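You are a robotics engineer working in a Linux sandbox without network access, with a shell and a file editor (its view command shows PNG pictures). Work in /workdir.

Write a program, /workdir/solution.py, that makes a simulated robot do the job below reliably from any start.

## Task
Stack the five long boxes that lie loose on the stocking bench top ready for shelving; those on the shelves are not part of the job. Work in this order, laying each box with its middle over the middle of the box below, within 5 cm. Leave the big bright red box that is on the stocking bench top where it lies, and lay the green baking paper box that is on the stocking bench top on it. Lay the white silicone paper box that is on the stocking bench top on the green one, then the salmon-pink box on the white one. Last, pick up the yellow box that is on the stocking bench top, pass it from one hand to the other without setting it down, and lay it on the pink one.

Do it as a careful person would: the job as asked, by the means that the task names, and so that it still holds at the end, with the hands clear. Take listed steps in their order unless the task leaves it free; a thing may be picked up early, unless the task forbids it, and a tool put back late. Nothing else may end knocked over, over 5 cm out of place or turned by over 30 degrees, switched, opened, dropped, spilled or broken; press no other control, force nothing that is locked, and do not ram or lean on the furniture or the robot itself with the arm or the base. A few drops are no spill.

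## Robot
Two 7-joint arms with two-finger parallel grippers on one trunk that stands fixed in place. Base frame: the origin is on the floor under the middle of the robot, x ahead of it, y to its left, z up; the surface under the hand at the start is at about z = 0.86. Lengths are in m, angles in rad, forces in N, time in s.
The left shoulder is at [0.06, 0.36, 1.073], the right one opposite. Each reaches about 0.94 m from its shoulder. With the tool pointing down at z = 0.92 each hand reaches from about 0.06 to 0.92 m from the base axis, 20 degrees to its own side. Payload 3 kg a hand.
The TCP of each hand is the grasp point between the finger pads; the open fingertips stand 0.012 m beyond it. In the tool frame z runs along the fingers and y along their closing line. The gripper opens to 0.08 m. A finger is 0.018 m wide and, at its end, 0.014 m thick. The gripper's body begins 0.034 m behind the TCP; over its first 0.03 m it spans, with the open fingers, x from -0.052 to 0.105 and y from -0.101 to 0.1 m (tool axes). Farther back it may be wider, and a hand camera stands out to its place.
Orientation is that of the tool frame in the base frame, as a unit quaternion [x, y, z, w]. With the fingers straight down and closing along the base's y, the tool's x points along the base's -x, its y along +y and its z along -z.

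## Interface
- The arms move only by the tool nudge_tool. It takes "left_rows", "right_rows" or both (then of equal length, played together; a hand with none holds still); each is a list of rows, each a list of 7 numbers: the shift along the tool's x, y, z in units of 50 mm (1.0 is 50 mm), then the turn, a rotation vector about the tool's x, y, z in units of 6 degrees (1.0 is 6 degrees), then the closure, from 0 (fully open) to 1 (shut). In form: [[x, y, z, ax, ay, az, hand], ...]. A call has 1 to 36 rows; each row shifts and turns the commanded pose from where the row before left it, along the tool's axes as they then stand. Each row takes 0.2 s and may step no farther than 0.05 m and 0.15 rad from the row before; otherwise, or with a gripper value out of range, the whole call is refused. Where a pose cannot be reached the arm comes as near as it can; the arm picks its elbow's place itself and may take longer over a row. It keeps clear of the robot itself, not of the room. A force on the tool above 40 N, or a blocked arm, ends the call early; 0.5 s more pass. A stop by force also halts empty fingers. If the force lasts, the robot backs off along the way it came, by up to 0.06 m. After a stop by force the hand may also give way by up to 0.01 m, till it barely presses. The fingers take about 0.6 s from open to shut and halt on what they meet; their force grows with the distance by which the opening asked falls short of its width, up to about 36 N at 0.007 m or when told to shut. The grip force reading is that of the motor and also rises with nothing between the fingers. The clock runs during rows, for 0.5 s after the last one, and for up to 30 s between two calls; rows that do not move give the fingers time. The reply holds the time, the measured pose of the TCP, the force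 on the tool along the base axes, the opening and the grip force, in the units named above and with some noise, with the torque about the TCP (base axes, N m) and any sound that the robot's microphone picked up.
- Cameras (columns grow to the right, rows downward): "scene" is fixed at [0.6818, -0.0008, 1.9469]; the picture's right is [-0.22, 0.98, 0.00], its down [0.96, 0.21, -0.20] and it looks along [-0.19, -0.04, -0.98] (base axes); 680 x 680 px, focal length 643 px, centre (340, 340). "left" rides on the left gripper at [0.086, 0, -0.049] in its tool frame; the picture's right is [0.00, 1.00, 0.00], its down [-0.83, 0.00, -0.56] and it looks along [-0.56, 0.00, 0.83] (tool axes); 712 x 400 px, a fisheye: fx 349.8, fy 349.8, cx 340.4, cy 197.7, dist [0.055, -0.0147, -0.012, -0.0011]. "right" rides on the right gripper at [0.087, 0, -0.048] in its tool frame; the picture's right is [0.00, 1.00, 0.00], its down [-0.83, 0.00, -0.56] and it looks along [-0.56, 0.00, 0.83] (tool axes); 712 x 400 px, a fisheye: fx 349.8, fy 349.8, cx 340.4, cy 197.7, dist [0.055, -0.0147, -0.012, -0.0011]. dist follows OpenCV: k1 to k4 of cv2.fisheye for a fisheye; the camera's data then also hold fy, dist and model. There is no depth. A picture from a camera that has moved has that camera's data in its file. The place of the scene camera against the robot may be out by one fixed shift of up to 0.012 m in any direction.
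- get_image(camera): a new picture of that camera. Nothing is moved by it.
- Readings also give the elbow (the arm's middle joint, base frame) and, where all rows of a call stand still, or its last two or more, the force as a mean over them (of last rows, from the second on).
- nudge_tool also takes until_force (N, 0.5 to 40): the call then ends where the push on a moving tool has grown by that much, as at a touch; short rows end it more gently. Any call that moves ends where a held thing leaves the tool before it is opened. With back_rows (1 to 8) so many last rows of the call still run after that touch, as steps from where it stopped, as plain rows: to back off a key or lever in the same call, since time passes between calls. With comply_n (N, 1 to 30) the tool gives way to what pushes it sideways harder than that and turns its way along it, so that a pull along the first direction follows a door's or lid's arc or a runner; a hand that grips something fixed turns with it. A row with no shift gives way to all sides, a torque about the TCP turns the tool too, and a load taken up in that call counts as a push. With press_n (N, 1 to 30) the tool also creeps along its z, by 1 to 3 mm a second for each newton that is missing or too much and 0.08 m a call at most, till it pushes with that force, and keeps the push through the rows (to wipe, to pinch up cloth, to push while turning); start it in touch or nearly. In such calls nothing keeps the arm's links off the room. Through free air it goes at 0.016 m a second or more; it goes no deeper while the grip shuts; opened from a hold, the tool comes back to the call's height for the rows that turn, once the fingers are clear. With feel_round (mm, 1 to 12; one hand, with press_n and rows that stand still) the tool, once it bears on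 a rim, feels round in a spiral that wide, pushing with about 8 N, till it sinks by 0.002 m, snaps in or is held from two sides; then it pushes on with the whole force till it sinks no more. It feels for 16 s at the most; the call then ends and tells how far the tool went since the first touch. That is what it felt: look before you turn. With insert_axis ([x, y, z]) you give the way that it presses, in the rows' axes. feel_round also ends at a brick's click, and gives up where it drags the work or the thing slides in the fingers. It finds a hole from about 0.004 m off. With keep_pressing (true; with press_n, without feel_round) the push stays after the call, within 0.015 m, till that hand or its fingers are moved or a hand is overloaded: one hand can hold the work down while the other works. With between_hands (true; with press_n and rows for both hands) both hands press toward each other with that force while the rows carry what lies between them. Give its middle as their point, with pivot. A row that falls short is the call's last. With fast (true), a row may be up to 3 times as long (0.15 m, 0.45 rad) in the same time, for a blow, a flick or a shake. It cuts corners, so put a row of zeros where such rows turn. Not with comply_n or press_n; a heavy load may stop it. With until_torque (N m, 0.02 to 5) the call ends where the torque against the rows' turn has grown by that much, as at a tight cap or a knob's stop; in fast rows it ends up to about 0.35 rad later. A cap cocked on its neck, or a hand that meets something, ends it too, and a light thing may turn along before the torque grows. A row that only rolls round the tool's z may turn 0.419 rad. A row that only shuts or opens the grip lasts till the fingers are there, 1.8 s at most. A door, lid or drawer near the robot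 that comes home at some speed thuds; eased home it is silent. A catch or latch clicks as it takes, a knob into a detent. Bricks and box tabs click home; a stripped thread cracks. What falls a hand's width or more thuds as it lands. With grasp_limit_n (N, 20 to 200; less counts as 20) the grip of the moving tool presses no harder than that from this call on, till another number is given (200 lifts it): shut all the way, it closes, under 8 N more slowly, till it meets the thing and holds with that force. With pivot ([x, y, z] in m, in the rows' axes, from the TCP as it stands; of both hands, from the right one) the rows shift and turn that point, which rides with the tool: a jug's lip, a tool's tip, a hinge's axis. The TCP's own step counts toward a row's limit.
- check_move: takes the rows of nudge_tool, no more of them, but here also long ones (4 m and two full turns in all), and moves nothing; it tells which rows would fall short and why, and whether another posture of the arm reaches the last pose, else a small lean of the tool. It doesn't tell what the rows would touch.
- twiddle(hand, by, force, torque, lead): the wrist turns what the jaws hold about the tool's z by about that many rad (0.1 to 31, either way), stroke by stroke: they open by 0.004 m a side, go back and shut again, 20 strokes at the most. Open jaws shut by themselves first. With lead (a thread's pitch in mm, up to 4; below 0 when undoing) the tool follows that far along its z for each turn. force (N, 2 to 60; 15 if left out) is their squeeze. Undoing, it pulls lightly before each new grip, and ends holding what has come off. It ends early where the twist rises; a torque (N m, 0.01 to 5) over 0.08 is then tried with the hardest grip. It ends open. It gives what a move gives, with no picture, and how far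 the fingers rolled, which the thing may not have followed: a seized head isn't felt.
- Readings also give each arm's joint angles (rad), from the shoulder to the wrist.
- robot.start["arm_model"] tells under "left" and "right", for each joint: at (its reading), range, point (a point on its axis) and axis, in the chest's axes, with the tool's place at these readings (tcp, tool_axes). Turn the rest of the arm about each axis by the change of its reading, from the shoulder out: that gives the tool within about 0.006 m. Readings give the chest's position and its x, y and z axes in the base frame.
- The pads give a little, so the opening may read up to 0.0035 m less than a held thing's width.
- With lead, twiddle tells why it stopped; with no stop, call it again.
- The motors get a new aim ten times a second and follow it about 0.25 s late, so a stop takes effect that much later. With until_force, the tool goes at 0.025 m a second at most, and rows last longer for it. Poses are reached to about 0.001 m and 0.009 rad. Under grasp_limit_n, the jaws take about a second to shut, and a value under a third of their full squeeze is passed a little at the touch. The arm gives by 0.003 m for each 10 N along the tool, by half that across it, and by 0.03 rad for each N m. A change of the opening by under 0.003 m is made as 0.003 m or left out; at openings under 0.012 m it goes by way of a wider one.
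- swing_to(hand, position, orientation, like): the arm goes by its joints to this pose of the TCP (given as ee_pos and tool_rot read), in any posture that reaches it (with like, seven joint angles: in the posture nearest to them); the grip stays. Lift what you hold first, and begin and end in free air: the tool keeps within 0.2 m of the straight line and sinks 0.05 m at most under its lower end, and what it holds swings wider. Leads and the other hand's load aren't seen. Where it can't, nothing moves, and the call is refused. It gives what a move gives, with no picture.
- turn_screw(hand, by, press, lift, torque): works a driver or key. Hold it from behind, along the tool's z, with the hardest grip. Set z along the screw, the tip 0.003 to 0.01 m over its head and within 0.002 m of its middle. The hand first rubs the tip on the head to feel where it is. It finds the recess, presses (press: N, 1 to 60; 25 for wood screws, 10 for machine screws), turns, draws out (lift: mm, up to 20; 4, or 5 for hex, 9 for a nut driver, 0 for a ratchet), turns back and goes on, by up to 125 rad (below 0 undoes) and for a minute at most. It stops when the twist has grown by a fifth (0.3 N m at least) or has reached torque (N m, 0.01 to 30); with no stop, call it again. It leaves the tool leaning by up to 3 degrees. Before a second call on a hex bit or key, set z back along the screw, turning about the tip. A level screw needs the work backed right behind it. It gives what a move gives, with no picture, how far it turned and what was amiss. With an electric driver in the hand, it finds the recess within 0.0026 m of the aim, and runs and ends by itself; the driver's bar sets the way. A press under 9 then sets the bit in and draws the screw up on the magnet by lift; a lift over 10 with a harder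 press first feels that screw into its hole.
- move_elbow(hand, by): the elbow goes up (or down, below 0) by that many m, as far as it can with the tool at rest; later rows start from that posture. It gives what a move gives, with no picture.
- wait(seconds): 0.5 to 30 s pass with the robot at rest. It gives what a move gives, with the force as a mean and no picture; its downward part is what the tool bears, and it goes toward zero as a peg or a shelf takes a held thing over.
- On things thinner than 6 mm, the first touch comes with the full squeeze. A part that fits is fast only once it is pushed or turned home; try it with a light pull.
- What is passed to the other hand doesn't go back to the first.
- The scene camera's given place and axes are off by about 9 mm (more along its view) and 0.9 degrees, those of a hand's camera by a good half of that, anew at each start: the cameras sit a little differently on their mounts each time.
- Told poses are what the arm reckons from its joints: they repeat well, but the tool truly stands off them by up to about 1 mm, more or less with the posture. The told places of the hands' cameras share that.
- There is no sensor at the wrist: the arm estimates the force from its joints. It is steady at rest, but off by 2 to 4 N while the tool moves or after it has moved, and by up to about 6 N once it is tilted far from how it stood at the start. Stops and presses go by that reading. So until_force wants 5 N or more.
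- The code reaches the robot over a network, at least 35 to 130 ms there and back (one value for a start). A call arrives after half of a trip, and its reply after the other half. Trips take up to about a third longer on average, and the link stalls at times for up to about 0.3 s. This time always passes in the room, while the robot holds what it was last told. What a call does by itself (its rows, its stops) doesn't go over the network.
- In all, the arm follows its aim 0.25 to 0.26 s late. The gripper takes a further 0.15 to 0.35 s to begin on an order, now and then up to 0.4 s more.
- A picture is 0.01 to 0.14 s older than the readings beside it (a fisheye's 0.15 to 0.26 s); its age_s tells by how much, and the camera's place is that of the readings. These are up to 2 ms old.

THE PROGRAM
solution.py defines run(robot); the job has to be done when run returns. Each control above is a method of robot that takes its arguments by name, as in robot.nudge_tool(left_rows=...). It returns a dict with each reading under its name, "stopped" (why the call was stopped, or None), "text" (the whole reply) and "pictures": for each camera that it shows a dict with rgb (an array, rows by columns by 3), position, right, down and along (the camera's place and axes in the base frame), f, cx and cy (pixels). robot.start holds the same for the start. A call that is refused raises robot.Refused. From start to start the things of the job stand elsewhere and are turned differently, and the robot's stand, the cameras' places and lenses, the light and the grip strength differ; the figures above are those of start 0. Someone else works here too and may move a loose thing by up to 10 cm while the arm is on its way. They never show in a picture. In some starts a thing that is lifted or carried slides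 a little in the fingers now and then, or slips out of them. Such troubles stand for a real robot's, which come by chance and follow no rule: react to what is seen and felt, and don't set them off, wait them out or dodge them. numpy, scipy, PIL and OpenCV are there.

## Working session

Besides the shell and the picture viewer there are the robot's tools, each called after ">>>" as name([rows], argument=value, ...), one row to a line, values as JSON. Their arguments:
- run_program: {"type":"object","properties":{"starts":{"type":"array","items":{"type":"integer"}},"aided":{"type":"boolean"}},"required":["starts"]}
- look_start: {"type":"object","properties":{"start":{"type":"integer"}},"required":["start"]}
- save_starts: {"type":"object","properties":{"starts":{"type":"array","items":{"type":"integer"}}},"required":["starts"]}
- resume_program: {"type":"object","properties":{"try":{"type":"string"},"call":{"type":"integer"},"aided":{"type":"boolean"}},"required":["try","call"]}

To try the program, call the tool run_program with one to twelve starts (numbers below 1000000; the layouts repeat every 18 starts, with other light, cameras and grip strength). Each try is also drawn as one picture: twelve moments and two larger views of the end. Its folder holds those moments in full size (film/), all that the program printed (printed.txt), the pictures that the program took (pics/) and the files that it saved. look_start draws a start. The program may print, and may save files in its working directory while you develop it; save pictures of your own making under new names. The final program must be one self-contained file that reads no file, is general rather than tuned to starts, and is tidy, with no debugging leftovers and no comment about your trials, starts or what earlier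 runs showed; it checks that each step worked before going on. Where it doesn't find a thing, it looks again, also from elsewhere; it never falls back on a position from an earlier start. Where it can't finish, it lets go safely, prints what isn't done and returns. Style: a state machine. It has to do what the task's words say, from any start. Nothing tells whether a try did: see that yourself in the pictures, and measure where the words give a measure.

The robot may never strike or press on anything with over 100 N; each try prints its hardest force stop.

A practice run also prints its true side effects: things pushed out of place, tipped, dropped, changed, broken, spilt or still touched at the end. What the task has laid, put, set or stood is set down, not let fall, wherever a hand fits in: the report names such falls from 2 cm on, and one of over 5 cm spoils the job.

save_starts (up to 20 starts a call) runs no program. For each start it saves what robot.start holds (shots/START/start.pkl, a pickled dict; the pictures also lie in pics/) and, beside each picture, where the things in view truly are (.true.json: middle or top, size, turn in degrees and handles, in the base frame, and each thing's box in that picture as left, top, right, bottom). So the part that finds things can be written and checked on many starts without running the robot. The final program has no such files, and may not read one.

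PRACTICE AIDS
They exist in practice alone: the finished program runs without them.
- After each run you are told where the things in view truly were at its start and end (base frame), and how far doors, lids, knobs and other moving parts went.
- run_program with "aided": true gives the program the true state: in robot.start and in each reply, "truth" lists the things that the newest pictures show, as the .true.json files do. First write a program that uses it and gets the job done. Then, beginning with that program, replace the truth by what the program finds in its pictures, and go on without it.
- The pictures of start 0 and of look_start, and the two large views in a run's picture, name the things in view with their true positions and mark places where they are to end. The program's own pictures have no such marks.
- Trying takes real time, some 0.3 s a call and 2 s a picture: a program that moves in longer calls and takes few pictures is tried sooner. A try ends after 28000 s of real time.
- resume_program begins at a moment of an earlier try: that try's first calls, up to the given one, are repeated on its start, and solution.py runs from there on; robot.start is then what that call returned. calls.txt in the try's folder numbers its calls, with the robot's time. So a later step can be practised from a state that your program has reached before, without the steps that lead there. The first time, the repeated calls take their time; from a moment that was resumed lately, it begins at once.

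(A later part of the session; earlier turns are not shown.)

>>> run_program(starts=[500004,500005,500006,500007,500008,500009,500010,500011,500012,500013,500014,500015])

```text
start 500004: the program ran to its end; ended at 228 s after 141 calls; force stops 0; side effects: none; picture: runs/069_start500004/film.png
truly, at the start (base frame, m): baking paper box middle [0.465, -0.147, 0.889], turned -93.0 degrees; zip bag box middle [0.67, -0.251, 0.891], turned 78.0 degrees; silicone paper box middle [0.832, -0.12, 0.885], turned -97.0 degrees; kitchen foil box middle [0.755, 0.23, 0.888], turned -90.0 degrees; cling film box middle [0.525, 0.251, 0.885], turned 77.0 degrees; front carton flap middle [0.894, 0.205, 1.007], turned to 128.0 degrees (shut 0.0, open 150.0); delivery note middle [0.71, 0.42, 0.86], turned -94.0 degrees; rubber stamp middle [0.83, 0.415, 0.899], turned -82.0 degrees; ink pad middle [0.52, 0.55, 0.868], turned -90.0 degrees
truly, at the end (base frame, m): baking paper box middle [0.673, -0.248, 0.951], turned -102.0 degrees; zip bag box middle [0.67, -0.251, 0.891], turned 78.0 degrees; silicone paper box middle [0.674, -0.25, 1.004], turned -102.0 degrees; kitchen foil box middle [0.676, -0.25, 1.057], turned -102.0 degrees; cling film box middle [0.677, -0.251, 1.109], turned 78.0 degrees; ink pad middle [0.52, 0.55, 0.868], turned -90.0 degrees; sponge middle [0.52, 0.7, 0.876]
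truly, parts that move: front carton flap turns from 0 (shut) to 150 (open) degrees: 128 at the start, 128 to 128.1 on the way, 128.1 at the end; right carton flap turns from 0 (shut) to 150 (open) degrees: 112 at the start, 112 to 112 on the way, 112 at the end; right cupboard door turns from 0 (shut) to 105 (open) degrees: 0 at the start, 0 to 0 on the way, 0 at the end; left carton flap turns from 0 (shut) to 150 (open) degrees: 108 at the start, 108 to 108 on the way, 108 at the end; clear key slides from 0 (shut) to 4 (open) mm: -0 at the start, -0 to -0 on the way, -0 at the end; print key slides from 0 (shut) to 4 (open) mm: -0 at the start, -0 to -0 on the way, -0 at the end
The five boxes are stacked.

start 500005: the program ran to its end; ended at 257 s after 150 calls; force stops 0; side effects: none; picture: runs/069_start500005/film.png
truly, at the start (base frame, m): baking paper box middle [0.413, -0.263, 0.889], turned -94.0 degrees; zip bag box middle [0.566, -0.36, 0.891], turned 94.0 degrees; silicone paper box middle [0.709, -0.268, 0.885], turned -87.0 degrees; kitchen foil box middle [0.705, 0.18, 0.888], turned -90.0 degrees; cling film box middle [0.467, 0.108, 0.885], turned 7.0 degrees; front carton flap middle [0.844, 0.155, 1.007], turned to 128.0 degrees (shut 0.0, open 150.0); right carton flap middle [0.955, -0.019, 1.01], turned to 112.0 degrees (shut 0.0, open 150.0); handle bag roll middle [0.929, 0.157, 0.935], turned -90.0 degrees; delivery note middle [0.66, 0.37, 0.86], turned -94.0 degrees; handle bag roll middle [0.902, 0.157, 0.89], turned -90.0 degrees; rubber stamp middle [0.78, 0.365, 0.899], turned -82.0 degrees
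truly, at the end (base frame, m): baking paper box middle [0.566, -0.361, 0.951], turned -86.0 degrees; zip bag box middle [0.566, -0.36, 0.891], turned 94.0 degrees; silicone paper box middle [0.564, -0.362, 1.004], turned -86.0 degrees; kitchen foil box middle [0.565, -0.361, 1.057], turned -86.0 degrees; cling film box middle [0.564, -0.347, 1.109], turned 94.0 degrees; sponge middle [0.47, 0.65, 0.876]; ink pad middle [0.47, 0.5, 0.868], turned -90.0 degrees
truly, parts that move: front carton flap turns from 0 (shut) to 150 (open) degrees: 128 at the start, 128 to 128 on the way, 128 at the end; right carton flap turns from 0 (shut) to 150 (open) degrees: 112 at the start, 112 to 112 on the way, 112 at the end; left carton flap turns from 0 (shut) to 150 (open) degrees: 108 at the start, 108 to 108 on the way, 108 at the end; clear key slides from 0 (shut) to 4 (open) mm: -0 at the start, -0 to -0 on the way, -0 at the end; back carton flap turns from 0 (shut) to 150 (open) degrees: 102 at the start, 102 to 102 on the way, 102 at the end; station power switch turns from -12 (shut) to 12 (open) degrees: 12 at the start, 12 to 12 on the way, 12 at the end
Setback in aim: the right hand did not get there: stopped in row 20 (right hand): the held thing left the tool; the commanded pose is now the measured one
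The five boxes are stacked.

start 500006: the program ran to its end; ended at 180 s after 105 calls; force stops 0; side effects: none; picture: runs/069_start500006/film.png
truly, at the start (base frame, m): baking paper box middle [0.528, 0.048, 0.889], turned 3.0 degrees; zip bag box middle [0.591, -0.198, 0.891], turned 102.0 degrees; silicone paper box middle [0.78, -0.118, 0.885], turned -88.0 degrees; kitchen foil box middle [0.705, 0.28, 0.888], turned -90.0 degrees; cling film box middle [0.509, 0.205, 0.885], turned -29.0 degrees; front carton flap middle [0.844, 0.255, 1.007], turned to 128.0 degrees (shut 0.0, open 150.0); delivery note middle [0.66, 0.47, 0.86], turned -94.0 degrees
truly, at the end (base frame, m): baking paper box middle [0.591, -0.199, 0.951], turned -78.0 degrees; zip bag box middle [0.591, -0.198, 0.891], turned 102.0 degrees; silicone paper box middle [0.592, -0.199, 1.004], turned -78.0 degrees; kitchen foil box middle [0.595, -0.198, 1.057], turned -78.0 degrees; cling film box middle [0.597, -0.195, 1.109], turned -78.0 degrees; ink pad middle [0.47, 0.6, 0.868], turned -90.0 degrees; sponge middle [0.47, 0.75, 0.876]
truly, parts that move: front carton flap turns from 0 (shut) to 150 (open) degrees: 128 at the start, 128 to 128 on the way, 128 at the end; right carton flap turns from 0 (shut) to 150 (open) degrees: 112 at the start, 112 to 112 on the way, 112 at the end; left carton flap turns from 0 (shut) to 150 (open) degrees: 108 at the start, 108 to 108 on the way, 108 at the end; clear key slides from 0 (shut) to 4 (open) mm: -0 at the start, -0 to -0 on the way, -0 at the end; print key slides from 0 (shut) to 4 (open) mm: -0 at the start, -0 to -0 on the way, -0 at the end
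The five boxes are stacked.

start 500007: the program ran to its end; ended at 232 s after 141 calls; force stops 0; side effects: none; picture: runs/069_start500007/film.png
truly, at the start (base frame, m): baking paper box middle [0.487, -0.232, 0.889], turned -66.0 degrees; zip bag box middle [0.684, -0.181, 0.891], turned 88.0 degrees; silicone paper box middle [0.79, -0.2, 0.885], turned -90.0 degrees; kitchen foil box middle [0.755, 0.18, 0.888], turned -90.0 degrees; cling film box middle [0.499, 0.217, 0.885], turned 107.0 degrees; delivery note middle [0.71, 0.37, 0.86], turned -94.0 degrees; front carton flap middle [0.894, 0.155, 1.007], turned to 128.0 degrees (shut 0.0, open 150.0); ink pad middle [0.52, 0.5, 0.868], turned -90.0 degrees; rubber stamp middle [0.83, 0.365, 0.899], turned -82.0 degrees
truly, at the end (base frame, m): baking paper box middle [0.685, -0.182, 0.951], turned -93.0 degrees; zip bag box middle [0.684, -0.181, 0.891], turned 88.0 degrees; silicone paper box middle [0.687, -0.181, 1.004], turned -92.0 degrees; kitchen foil box middle [0.686, -0.178, 1.057], turned -92.0 degrees; cling film box middle [0.687, -0.178, 1.109], turned 88.0 degrees; sponge middle [0.52, 0.65, 0.876]; ink pad middle [0.52, 0.5, 0.868], turned -90.0 degrees
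truly, parts that move: front carton flap turns from 0 (shut) to 150 (open) degrees: 128 at the start, 128 to 128 on the way, 128 at the end; right carton flap turns from 0 (shut) to 150 (open) degrees: 112 at the start, 112 to 112 on the way, 112 at the end; right cupboard door turns from 0 (shut) to 105 (open) degrees: 0 at the start, 0 to 0 on the way, 0 at the end; left carton flap turns from 0 (shut) to 150 (open) degrees: 108 at the start, 108 to 108 on the way, 108 at the end; clear key slides from 0 (shut) to 4 (open) mm: -0 at the start, -0 to -0 on the way, -0 at the end
The five boxes are stacked.

start 500008: the program ran to its end; ended at 178 s after 105 calls; force stops 0; side effects: none; picture: runs/069_start500008/film.png
truly, at the start (base frame, m): baking paper box middle [0.506, -0.39, 0.889], turned -89.0 degrees; zip bag box middle [0.672, -0.485, 0.891], turned 98.0 degrees; silicone paper box middle [0.8, -0.183, 0.885], turned -88.0 degrees; kitchen foil box middle [0.705, 0.08, 0.888], turned -90.0 degrees; cling film box middle [0.413, 0.172, 0.885], turned -95.0 degrees
truly, at the end (base frame, m): baking paper box middle [0.675, -0.485, 0.95], turned -82.0 degrees; zip bag box middle [0.672, -0.485, 0.891], turned 98.0 degrees; silicone paper box middle [0.675, -0.486, 1.004], turned -82.0 degrees; kitchen foil box middle [0.676, -0.487, 1.056], turned -83.0 degrees; cling film box middle [0.676, -0.489, 1.109], turned -83.0 degrees; sponge middle [0.47, 0.55, 0.876]; ink pad middle [0.47, 0.4, 0.868], turned -90.0 degrees
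truly, parts that move: right carton flap turns from 0 (shut) to 150 (open) degrees: 112 at the start, 112 to 112 on the way, 112 at the end; front carton flap turns from 0 (shut) to 150 (open) degrees: 128 at the start, 128 to 128 on the way, 128 at the end; back carton flap turns from 0 (shut) to 150 (open) degrees: 102 at the start, 102 to 102 on the way, 102 at the end; left carton flap turns from 0 (shut) to 150 (open) degrees: 108 at the start, 108 to 108 on the way, 108 at the end; clear key slides from 0 (shut) to 4 (open) mm: -0 at the start, -0 to -0 on the way, -0 at the end
The five boxes are stacked.

start 500009: the program ran to its end; ended at 247 s after 145 calls; force stops 0; side effects: none; picture: runs/069_start500009/film.png
truly, at the start (base frame, m): baking paper box middle [0.447, -0.324, 0.889], turned 110.0 degrees; zip bag box middle [0.593, -0.29, 0.891], turned -90.0 degrees; silicone paper box middle [0.759, -0.269, 0.885], turned 89.0 degrees; kitchen foil box middle [0.705, 0.08, 0.888], turned -90.0 degrees; cling film box middle [0.498, 0.028, 0.885], turned -40.0 degrees; front carton flap middle [0.844, 0.055, 1.007], turned to 128.0 degrees (shut 0.0, open 150.0); delivery note middle [0.66, 0.27, 0.86], turned -94.0 degrees
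truly, at the end (base frame, m): baking paper box middle [0.593, -0.289, 0.951], turned 90.0 degrees; zip bag box middle [0.593, -0.29, 0.891], turned -90.0 degrees; silicone paper box middle [0.593, -0.29, 1.004], turned 90.0 degrees; kitchen foil box middle [0.59, -0.29, 1.057], turned -90.0 degrees; cling film box middle [0.59, -0.288, 1.109], turned -90.0 degrees; sponge middle [0.47, 0.55, 0.876]; ink pad middle [0.47, 0.4, 0.868], turned -90.0 degrees
truly, parts that move: front carton flap turns from 0 (shut) to 150 (open) degrees: 128 at the start, 128 to 128.1 on the way, 128.1 at the end; right carton flap turns from 0 (shut) to 150 (open) degrees: 112 at the start, 112 to 112 on the way, 112 at the end; back carton flap turns from 0 (shut) to 150 (open) degrees: 102 at the start, 102 to 102 on the way, 102 at the end; left carton flap turns from 0 (shut) to 150 (open) degrees: 108 at the start, 108 to 108 on the way, 108 at the end; clear key slides from 0 (shut) to 4 (open) mm: -0 at the start, -0 to -0 on the way, -0 at the end; print key slides from 0 (shut) to 4 (open) mm: -0 at the start, -0 to -0 on the way, -0 at the end; station power switch turns from -12 (shut) to 12 (open) degrees: 12 at the start, 12 to 12 on the way, 12 at the end
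Setback in aim: the right hand did not get there: stopped in row 4 (right hand): the held thing left the tool; the commanded pose is now the measured one
Setback in grasp: the white box sat badly in the fingers
The five boxes are stacked.

start 500010: the program ran to its end; ended at 216 s after 129 calls; force stops 0; side effects: none; picture: runs/069_start500010/film.png
truly, at the start (base frame, m): baking paper box middle [0.437, -0.3, 0.889], turned 86.0 degrees; zip bag box middle [0.643, -0.29, 0.891], turned -90.0 degrees; silicone paper box middle [0.81, -0.329, 0.885], turned -105.0 degrees; kitchen foil box middle [0.755, 0.08, 0.888], turned -90.0 degrees; cling film box middle [0.531, 0.171, 0.885], turned -73.0 degrees
truly, at the end (base frame, m): baking paper box middle [0.645, -0.29, 0.95], turned 90.0 degrees; zip bag box middle [0.643, -0.29, 0.891], turned -90.0 degrees; silicone paper box middle [0.646, -0.29, 1.004], turned -90.0 degrees; kitchen foil box middle [0.646, -0.291, 1.056], turned -90.0 degrees; cling film box middle [0.648, -0.289, 1.109], turned -90.0 degrees; sponge middle [0.52, 0.55, 0.876]; ink pad middle [0.52, 0.4, 0.868], turned -90.0 degrees
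truly, parts that move: right cupboard door turns from 0 (shut) to 105 (open) degrees: 0 at the start, 0 to 0 on the way, 0 at the end; right carton flap turns from 0 (shut) to 150 (open) degrees: 112 at the start, 112 to 112 on the way, 112 at the end; front carton flap turns from 0 (shut) to 150 (open) degrees: 128 at the start, 128 to 128 on the way, 128 at the end; left carton flap turns from 0 (shut) to 150 (open) degrees: 108 at the start, 108 to 108 on the way, 108 at the end; clear key slides from 0 (shut) to 4 (open) mm: -0 at the start, -0 to -0 on the way, -0 at the end; station power switch turns from -12 (shut) to 12 (open) degrees: 12 at the start, 12 to 12 on the way, 12 at the end; top bench drawer slides from 0 (shut) to 400 (open) mm: 0 at the start, 0 to 0 on the way, 0 at the end; print key slides from 0 (shut) to 4 (open) mm: -0 at the start, -0 to -0 on the way, -0 at the end
Setback in aim: the right hand did not get there: stopped in row 11 (right hand): the held thing left the tool; the commanded pose is now the measured one
The five boxes are stacked.

start 500011: the program ran to its end; ended at 196 s after 122 calls; force stops 0; side effects: none; picture: runs/069_start500011/film.png
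truly, at the start (base frame, m): baking paper box middle [0.397, -0.354, 0.889], turned -89.0 degrees; zip bag box middle [0.543, -0.29, 0.891], turned -90.0 degrees; silicone paper box middle [0.645, -0.387, 0.885], turned 101.0 degrees; kitchen foil box middle [0.655, 0.08, 0.888], turned -90.0 degrees; cling film box middle [0.444, 0.012, 0.885], turned -178.0 degrees; front carton flap middle [0.794, 0.055, 1.007], turned to 128.0 degrees (shut 0.0, open 150.0); delivery note middle [0.61, 0.27, 0.86], turned -94.0 degrees; handle bag roll middle [0.852, 0.057, 0.89], turned -90.0 degrees; handle bag roll middle [0.879, 0.057, 0.935], turned -90.0 degrees; right carton flap middle [0.905, -0.119, 1.01], turned to 112.0 degrees (shut 0.0, open 150.0); rubber stamp middle [0.73, 0.265, 0.899], turned -82.0 degrees
truly, at the end (base frame, m): baking paper box middle [0.543, -0.291, 0.951], turned -90.0 degrees; zip bag box middle [0.543, -0.29, 0.891], turned -90.0 degrees; silicone paper box middle [0.544, -0.292, 1.004], turned 90.0 degrees; kitchen foil box middle [0.543, -0.291, 1.057], turned -90.0 degrees; cling film box middle [0.543, -0.294, 1.109], turned -90.0 degrees; sponge middle [0.42, 0.55, 0.876]; ink pad middle [0.42, 0.4, 0.868], turned -90.0 degrees; kitchen scale middle [0.655, 0.605, 0.869], turned 0.0 degrees
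truly, parts that move: front carton flap turns from 0 (shut) to 150 (open) degrees: 128 at the start, 128 to 128 on the way, 128 at the end; right carton flap turns from 0 (shut) to 150 (open) degrees: 112 at the start, 112 to 112 on the way, 112 at the end; left carton flap turns from 0 (shut) to 150 (open) degrees: 108 at the start, 108 to 108 on the way, 108 at the end; clear key slides from 0 (shut) to 4 (open) mm: -0 at the start, -0 to -0 on the way, -0 at the end; print key slides from 0 (shut) to 4 (open) mm: -0 at the start, -0 to -0 on the way, -0 at the end
The five boxes are stacked.

start 500012: the program ran to its end; ended at 182 s after 106 calls; force stops 0; side effects: none; picture: runs/069_start500012/film.png
truly, at the start (base frame, m): baking paper box middle [0.454, -0.048, 0.889], turned -96.0 degrees; zip bag box middle [0.659, -0.098, 0.891], turned -109.0 degrees; silicone paper box middle [0.824, -0.125, 0.885], turned 102.0 degrees; kitchen foil box middle [0.755, 0.28, 0.888], turned -90.0 degrees; cling film box middle [0.477, 0.332, 0.885], turned -69.0 degrees; front carton flap middle [0.894, 0.255, 1.007], turned to 128.0 degrees (shut 0.0, open 150.0); delivery note middle [0.71, 0.47, 0.86], turned -94.0 degrees
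truly, at the end (base frame, m): baking paper box middle [0.662, -0.098, 0.951], turned -108.0 degrees; zip bag box middle [0.659, -0.098, 0.891], turned -109.0 degrees; silicone paper box middle [0.659, -0.106, 1.004], turned 72.0 degrees; kitchen foil box middle [0.664, -0.101, 1.057], turned -108.0 degrees; cling film box middle [0.661, -0.109, 1.109], turned -107.0 degrees; ink pad middle [0.52, 0.6, 0.868], turned -90.0 degrees; sponge middle [0.52, 0.75, 0.876]
truly, parts that move: front carton flap turns from 0 (shut) to 150 (open) degrees: 128 at the start, 128 to 128 on the way, 128 at the end; right cupboard door turns from 0 (shut) to 105 (open) degrees: 0 at the start, 0 to 0 on the way, 0 at the end; right carton flap turns from 0 (shut) to 150 (open) degrees: 112 at the start, 112 to 112 on the way, 112 at the end; left carton flap turns from 0 (shut) to 150 (open) degrees: 108 at the start, 108 to 108 on the way, 108 at the end; clear key slides from 0 (shut) to 4 (open) mm: -0 at the start, -0 to -0 on the way, -0 at the end
The five boxes are stacked.

start 500013: the program ran to its end; ended at 355 s after 190 calls; force stops 0; side effects: none; picture: runs/069_start500013/film.png
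truly, at the start (base frame, m): baking paper box middle [0.434, -0.414, 0.889], turned 84.0 degrees; zip bag box middle [0.551, -0.31, 0.891], turned -94.0 degrees; silicone paper box middle [0.736, -0.342, 0.885], turned -92.0 degrees; kitchen foil box middle [0.755, 0.08, 0.888], turned -90.0 degrees; cling film box middle [0.504, 0.144, 0.885], turned -82.0 degrees; front carton flap middle [0.894, 0.055, 1.007], turned to 128.0 degrees (shut 0.0, open 150.0); delivery note middle [0.71, 0.27, 0.86], turned -94.0 degrees; rubber stamp middle [0.83, 0.265, 0.899], turned -82.0 degrees
truly, at the end (base frame, m): baking paper box middle [0.552, -0.31, 0.951], turned 86.0 degrees; zip bag box middle [0.551, -0.31, 0.891], turned -94.0 degrees; silicone paper box middle [0.552, -0.311, 1.004], turned -94.0 degrees; kitchen foil box middle [0.548, -0.31, 1.057], turned -94.0 degrees; cling film box middle [0.548, -0.308, 1.109], turned -94.0 degrees; sponge middle [0.52, 0.55, 0.876]; ink pad middle [0.52, 0.4, 0.868], turned -90.0 degrees
truly, parts that move: front carton flap turns from 0 (shut) to 150 (open) degrees: 128 at the start, 128 to 128.1 on the way, 128.1 at the end; right cupboard door turns from 0 (shut) to 105 (open) degrees: 0 at the start, 0 to 0 on the way, 0 at the end; right carton flap turns from 0 (shut) to 150 (open) degrees: 112 at the start, 112 to 112 on the way, 112 at the end; left carton flap turns from 0 (shut) to 150 (open) degrees: 108 at the start, 108 to 108 on the way, 108 at the end; clear key slides from 0 (shut) to 4 (open) mm: -0 at the start, -0 to -0 on the way, -0 at the end; back carton flap turns from 0 (shut) to 150 (open) degrees: 102 at the start, 102 to 102 on the way, 102 at the end; station power switch turns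 from -12 (shut) to 12 (open) degrees: 12 at the start, 12 to 12 on the way, 12 at the end; print key slides from 0 (shut) to 4 (open) mm: -0 at the start, -0 to -0 on the way, -0 at the end
Setback in lay: the right hand did not get there: stopped in row 8 (right hand): the held thing left the tool; the commanded pose is now the measured one
Setback in grasp: the right hand did not get there: stopped in row 6 (right hand): the held thing left the tool; the commanded pose is now the measured one
Setback in aim: the right hand did not get there: stopped in row 12 (right hand): the held thing left the tool; the commanded pose is now the measured one
The five boxes are stacked.

start 500014: the program ran to its end; ended at 188 s after 107 calls; force stops 0; side effects: none; picture: runs/069_start500014/film.png
truly, at the start (base frame, m): baking paper box middle [0.469, -0.142, 0.889], turned -102.0 degrees; zip bag box middle [0.603, -0.129, 0.891], turned -91.0 degrees; silicone paper box middle [0.782, -0.199, 0.885], turned 77.0 degrees; kitchen foil box middle [0.755, 0.23, 0.888], turned -90.0 degrees; cling film box middle [0.518, 0.291, 0.885], turned 45.0 degrees; delivery note middle [0.71, 0.42, 0.86], turned -94.0 degrees; front carton flap middle [0.894, 0.205, 1.007], turned to 128.0 degrees (shut 0.0, open 150.0); rubber stamp middle [0.83, 0.415, 0.899], turned -82.0 degrees; ink pad middle [0.52, 0.55, 0.868], turned -90.0 degrees; handle bag roll middle [0.952, 0.207, 0.89], turned -90.0 degrees
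truly, at the end (base frame, m): baking paper box middle [0.605, -0.128, 0.95], turned -92.0 degrees; zip bag box middle [0.603, -0.129, 0.891], turned -91.0 degrees; silicone paper box middle [0.607, -0.13, 1.004], turned 88.0 degrees; kitchen foil box middle [0.609, -0.129, 1.057], turned -91.0 degrees; cling film box middle [0.611, -0.125, 1.109], turned 89.0 degrees; ink pad middle [0.52, 0.55, 0.868], turned -90.0 degrees; sponge middle [0.52, 0.7, 0.876]
truly, parts that move: front carton flap turns from 0 (shut) to 150 (open) degrees: 128 at the start, 128 to 128 on the way, 128 at the end; right cupboard door turns from 0 (shut) to 105 (open) degrees: 0 at the start, 0 to 0 on the way, 0 at the end; right carton flap turns from 0 (shut) to 150 (open) degrees: 112 at the start, 112 to 112 on the way, 112 at the end; left carton flap turns from 0 (shut) to 150 (open) degrees: 108 at the start, 108 to 108 on the way, 108 at the end; clear key slides from 0 (shut) to 4 (open) mm: -0 at the start, -0 to -0 on the way, -0 at the end; print key slides from 0 (shut) to 4 (open) mm: -0 at the start, -0 to -0 on the way, -0 at the end; station power switch turns from -12 (shut) to 12 (open) degrees: 12 at the start, 12 to 12 on the way, 12 at the end
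The five boxes are stacked.

start 500015: the program ran to its end; ended at 180 s after 105 calls; force stops 0; side effects: none; picture: runs/069_start500015/film.png
truly, at the start (base frame, m): baking paper box middle [0.364, -0.094, 0.889], turned 102.0 degrees; zip bag box middle [0.543, -0.09, 0.891], turned -90.0 degrees; silicone paper box middle [0.697, -0.067, 0.885], turned -95.0 degrees; kitchen foil box middle [0.655, 0.28, 0.888], turned -90.0 degrees; cling film box middle [0.464, 0.343, 0.885], turned -72.0 degrees; front carton flap middle [0.794, 0.255, 1.007], turned to 128.0 degrees (shut 0.0, open 150.0); delivery note middle [0.61, 0.47, 0.86], turned -94.0 degrees; rubber stamp middle [0.73, 0.465, 0.899], turned -82.0 degrees; small bag roll middle [0.91, -0.385, 0.886], turned 1.0 degrees; display tray middle [0.915, -0.15, 0.88], turned -89.0 degrees; handle bag roll middle [0.879, 0.257, 0.935], turned -90.0 degrees; left carton flap middle [0.905, 0.426, 1.011], turned to 108.0 degrees (shut 0.0, open 150.0); handle bag roll middle [0.852, 0.257, 0.89], turned -90.0 degrees
truly, at the end (base frame, m): baking paper box middle [0.544, -0.09, 0.951], turned 90.0 degrees; zip bag box middle [0.543, -0.09, 0.891], turned -90.0 degrees; silicone paper box middle [0.543, -0.091, 1.004], turned -90.0 degrees; kitchen foil box middle [0.544, -0.106, 1.057], turned -90.0 degrees; cling film box middle [0.545, -0.105, 1.109], turned -90.0 degrees; ink pad middle [0.42, 0.6, 0.868], turned -90.0 degrees; sponge middle [0.42, 0.75, 0.876]; delivery note middle [0.611, 0.47, 0.86], turned -94.0 degrees
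truly, parts that move: front carton flap turns from 0 (shut) to 150 (open) degrees: 128 at the start, 128 to 128 on the way, 128 at the end; left carton flap turns from 0 (shut) to 150 (open) degrees: 108 at the start, 108 to 108 on the way, 108 at the end; right carton flap turns from 0 (shut) to 150 (open) degrees: 112 at the start, 112 to 112 on the way, 112 at the end; back carton flap turns from 0 (shut) to 150 (open) degrees: 102 at the start, 102 to 102 on the way, 102 at the end; clear key slides from 0 (shut) to 4 (open) mm: -0 at the start, -0 to -0 on the way, -0 at the end; print key slides from 0 (shut) to 4 (open) mm: -0 at the start, -0 to -0 on the way, -0 at the end; station power switch turns from -12 (shut) to 12 (open) degrees: 12 at the start, 12 to 12 on the way, 12 at the end
The five boxes are stacked.
```

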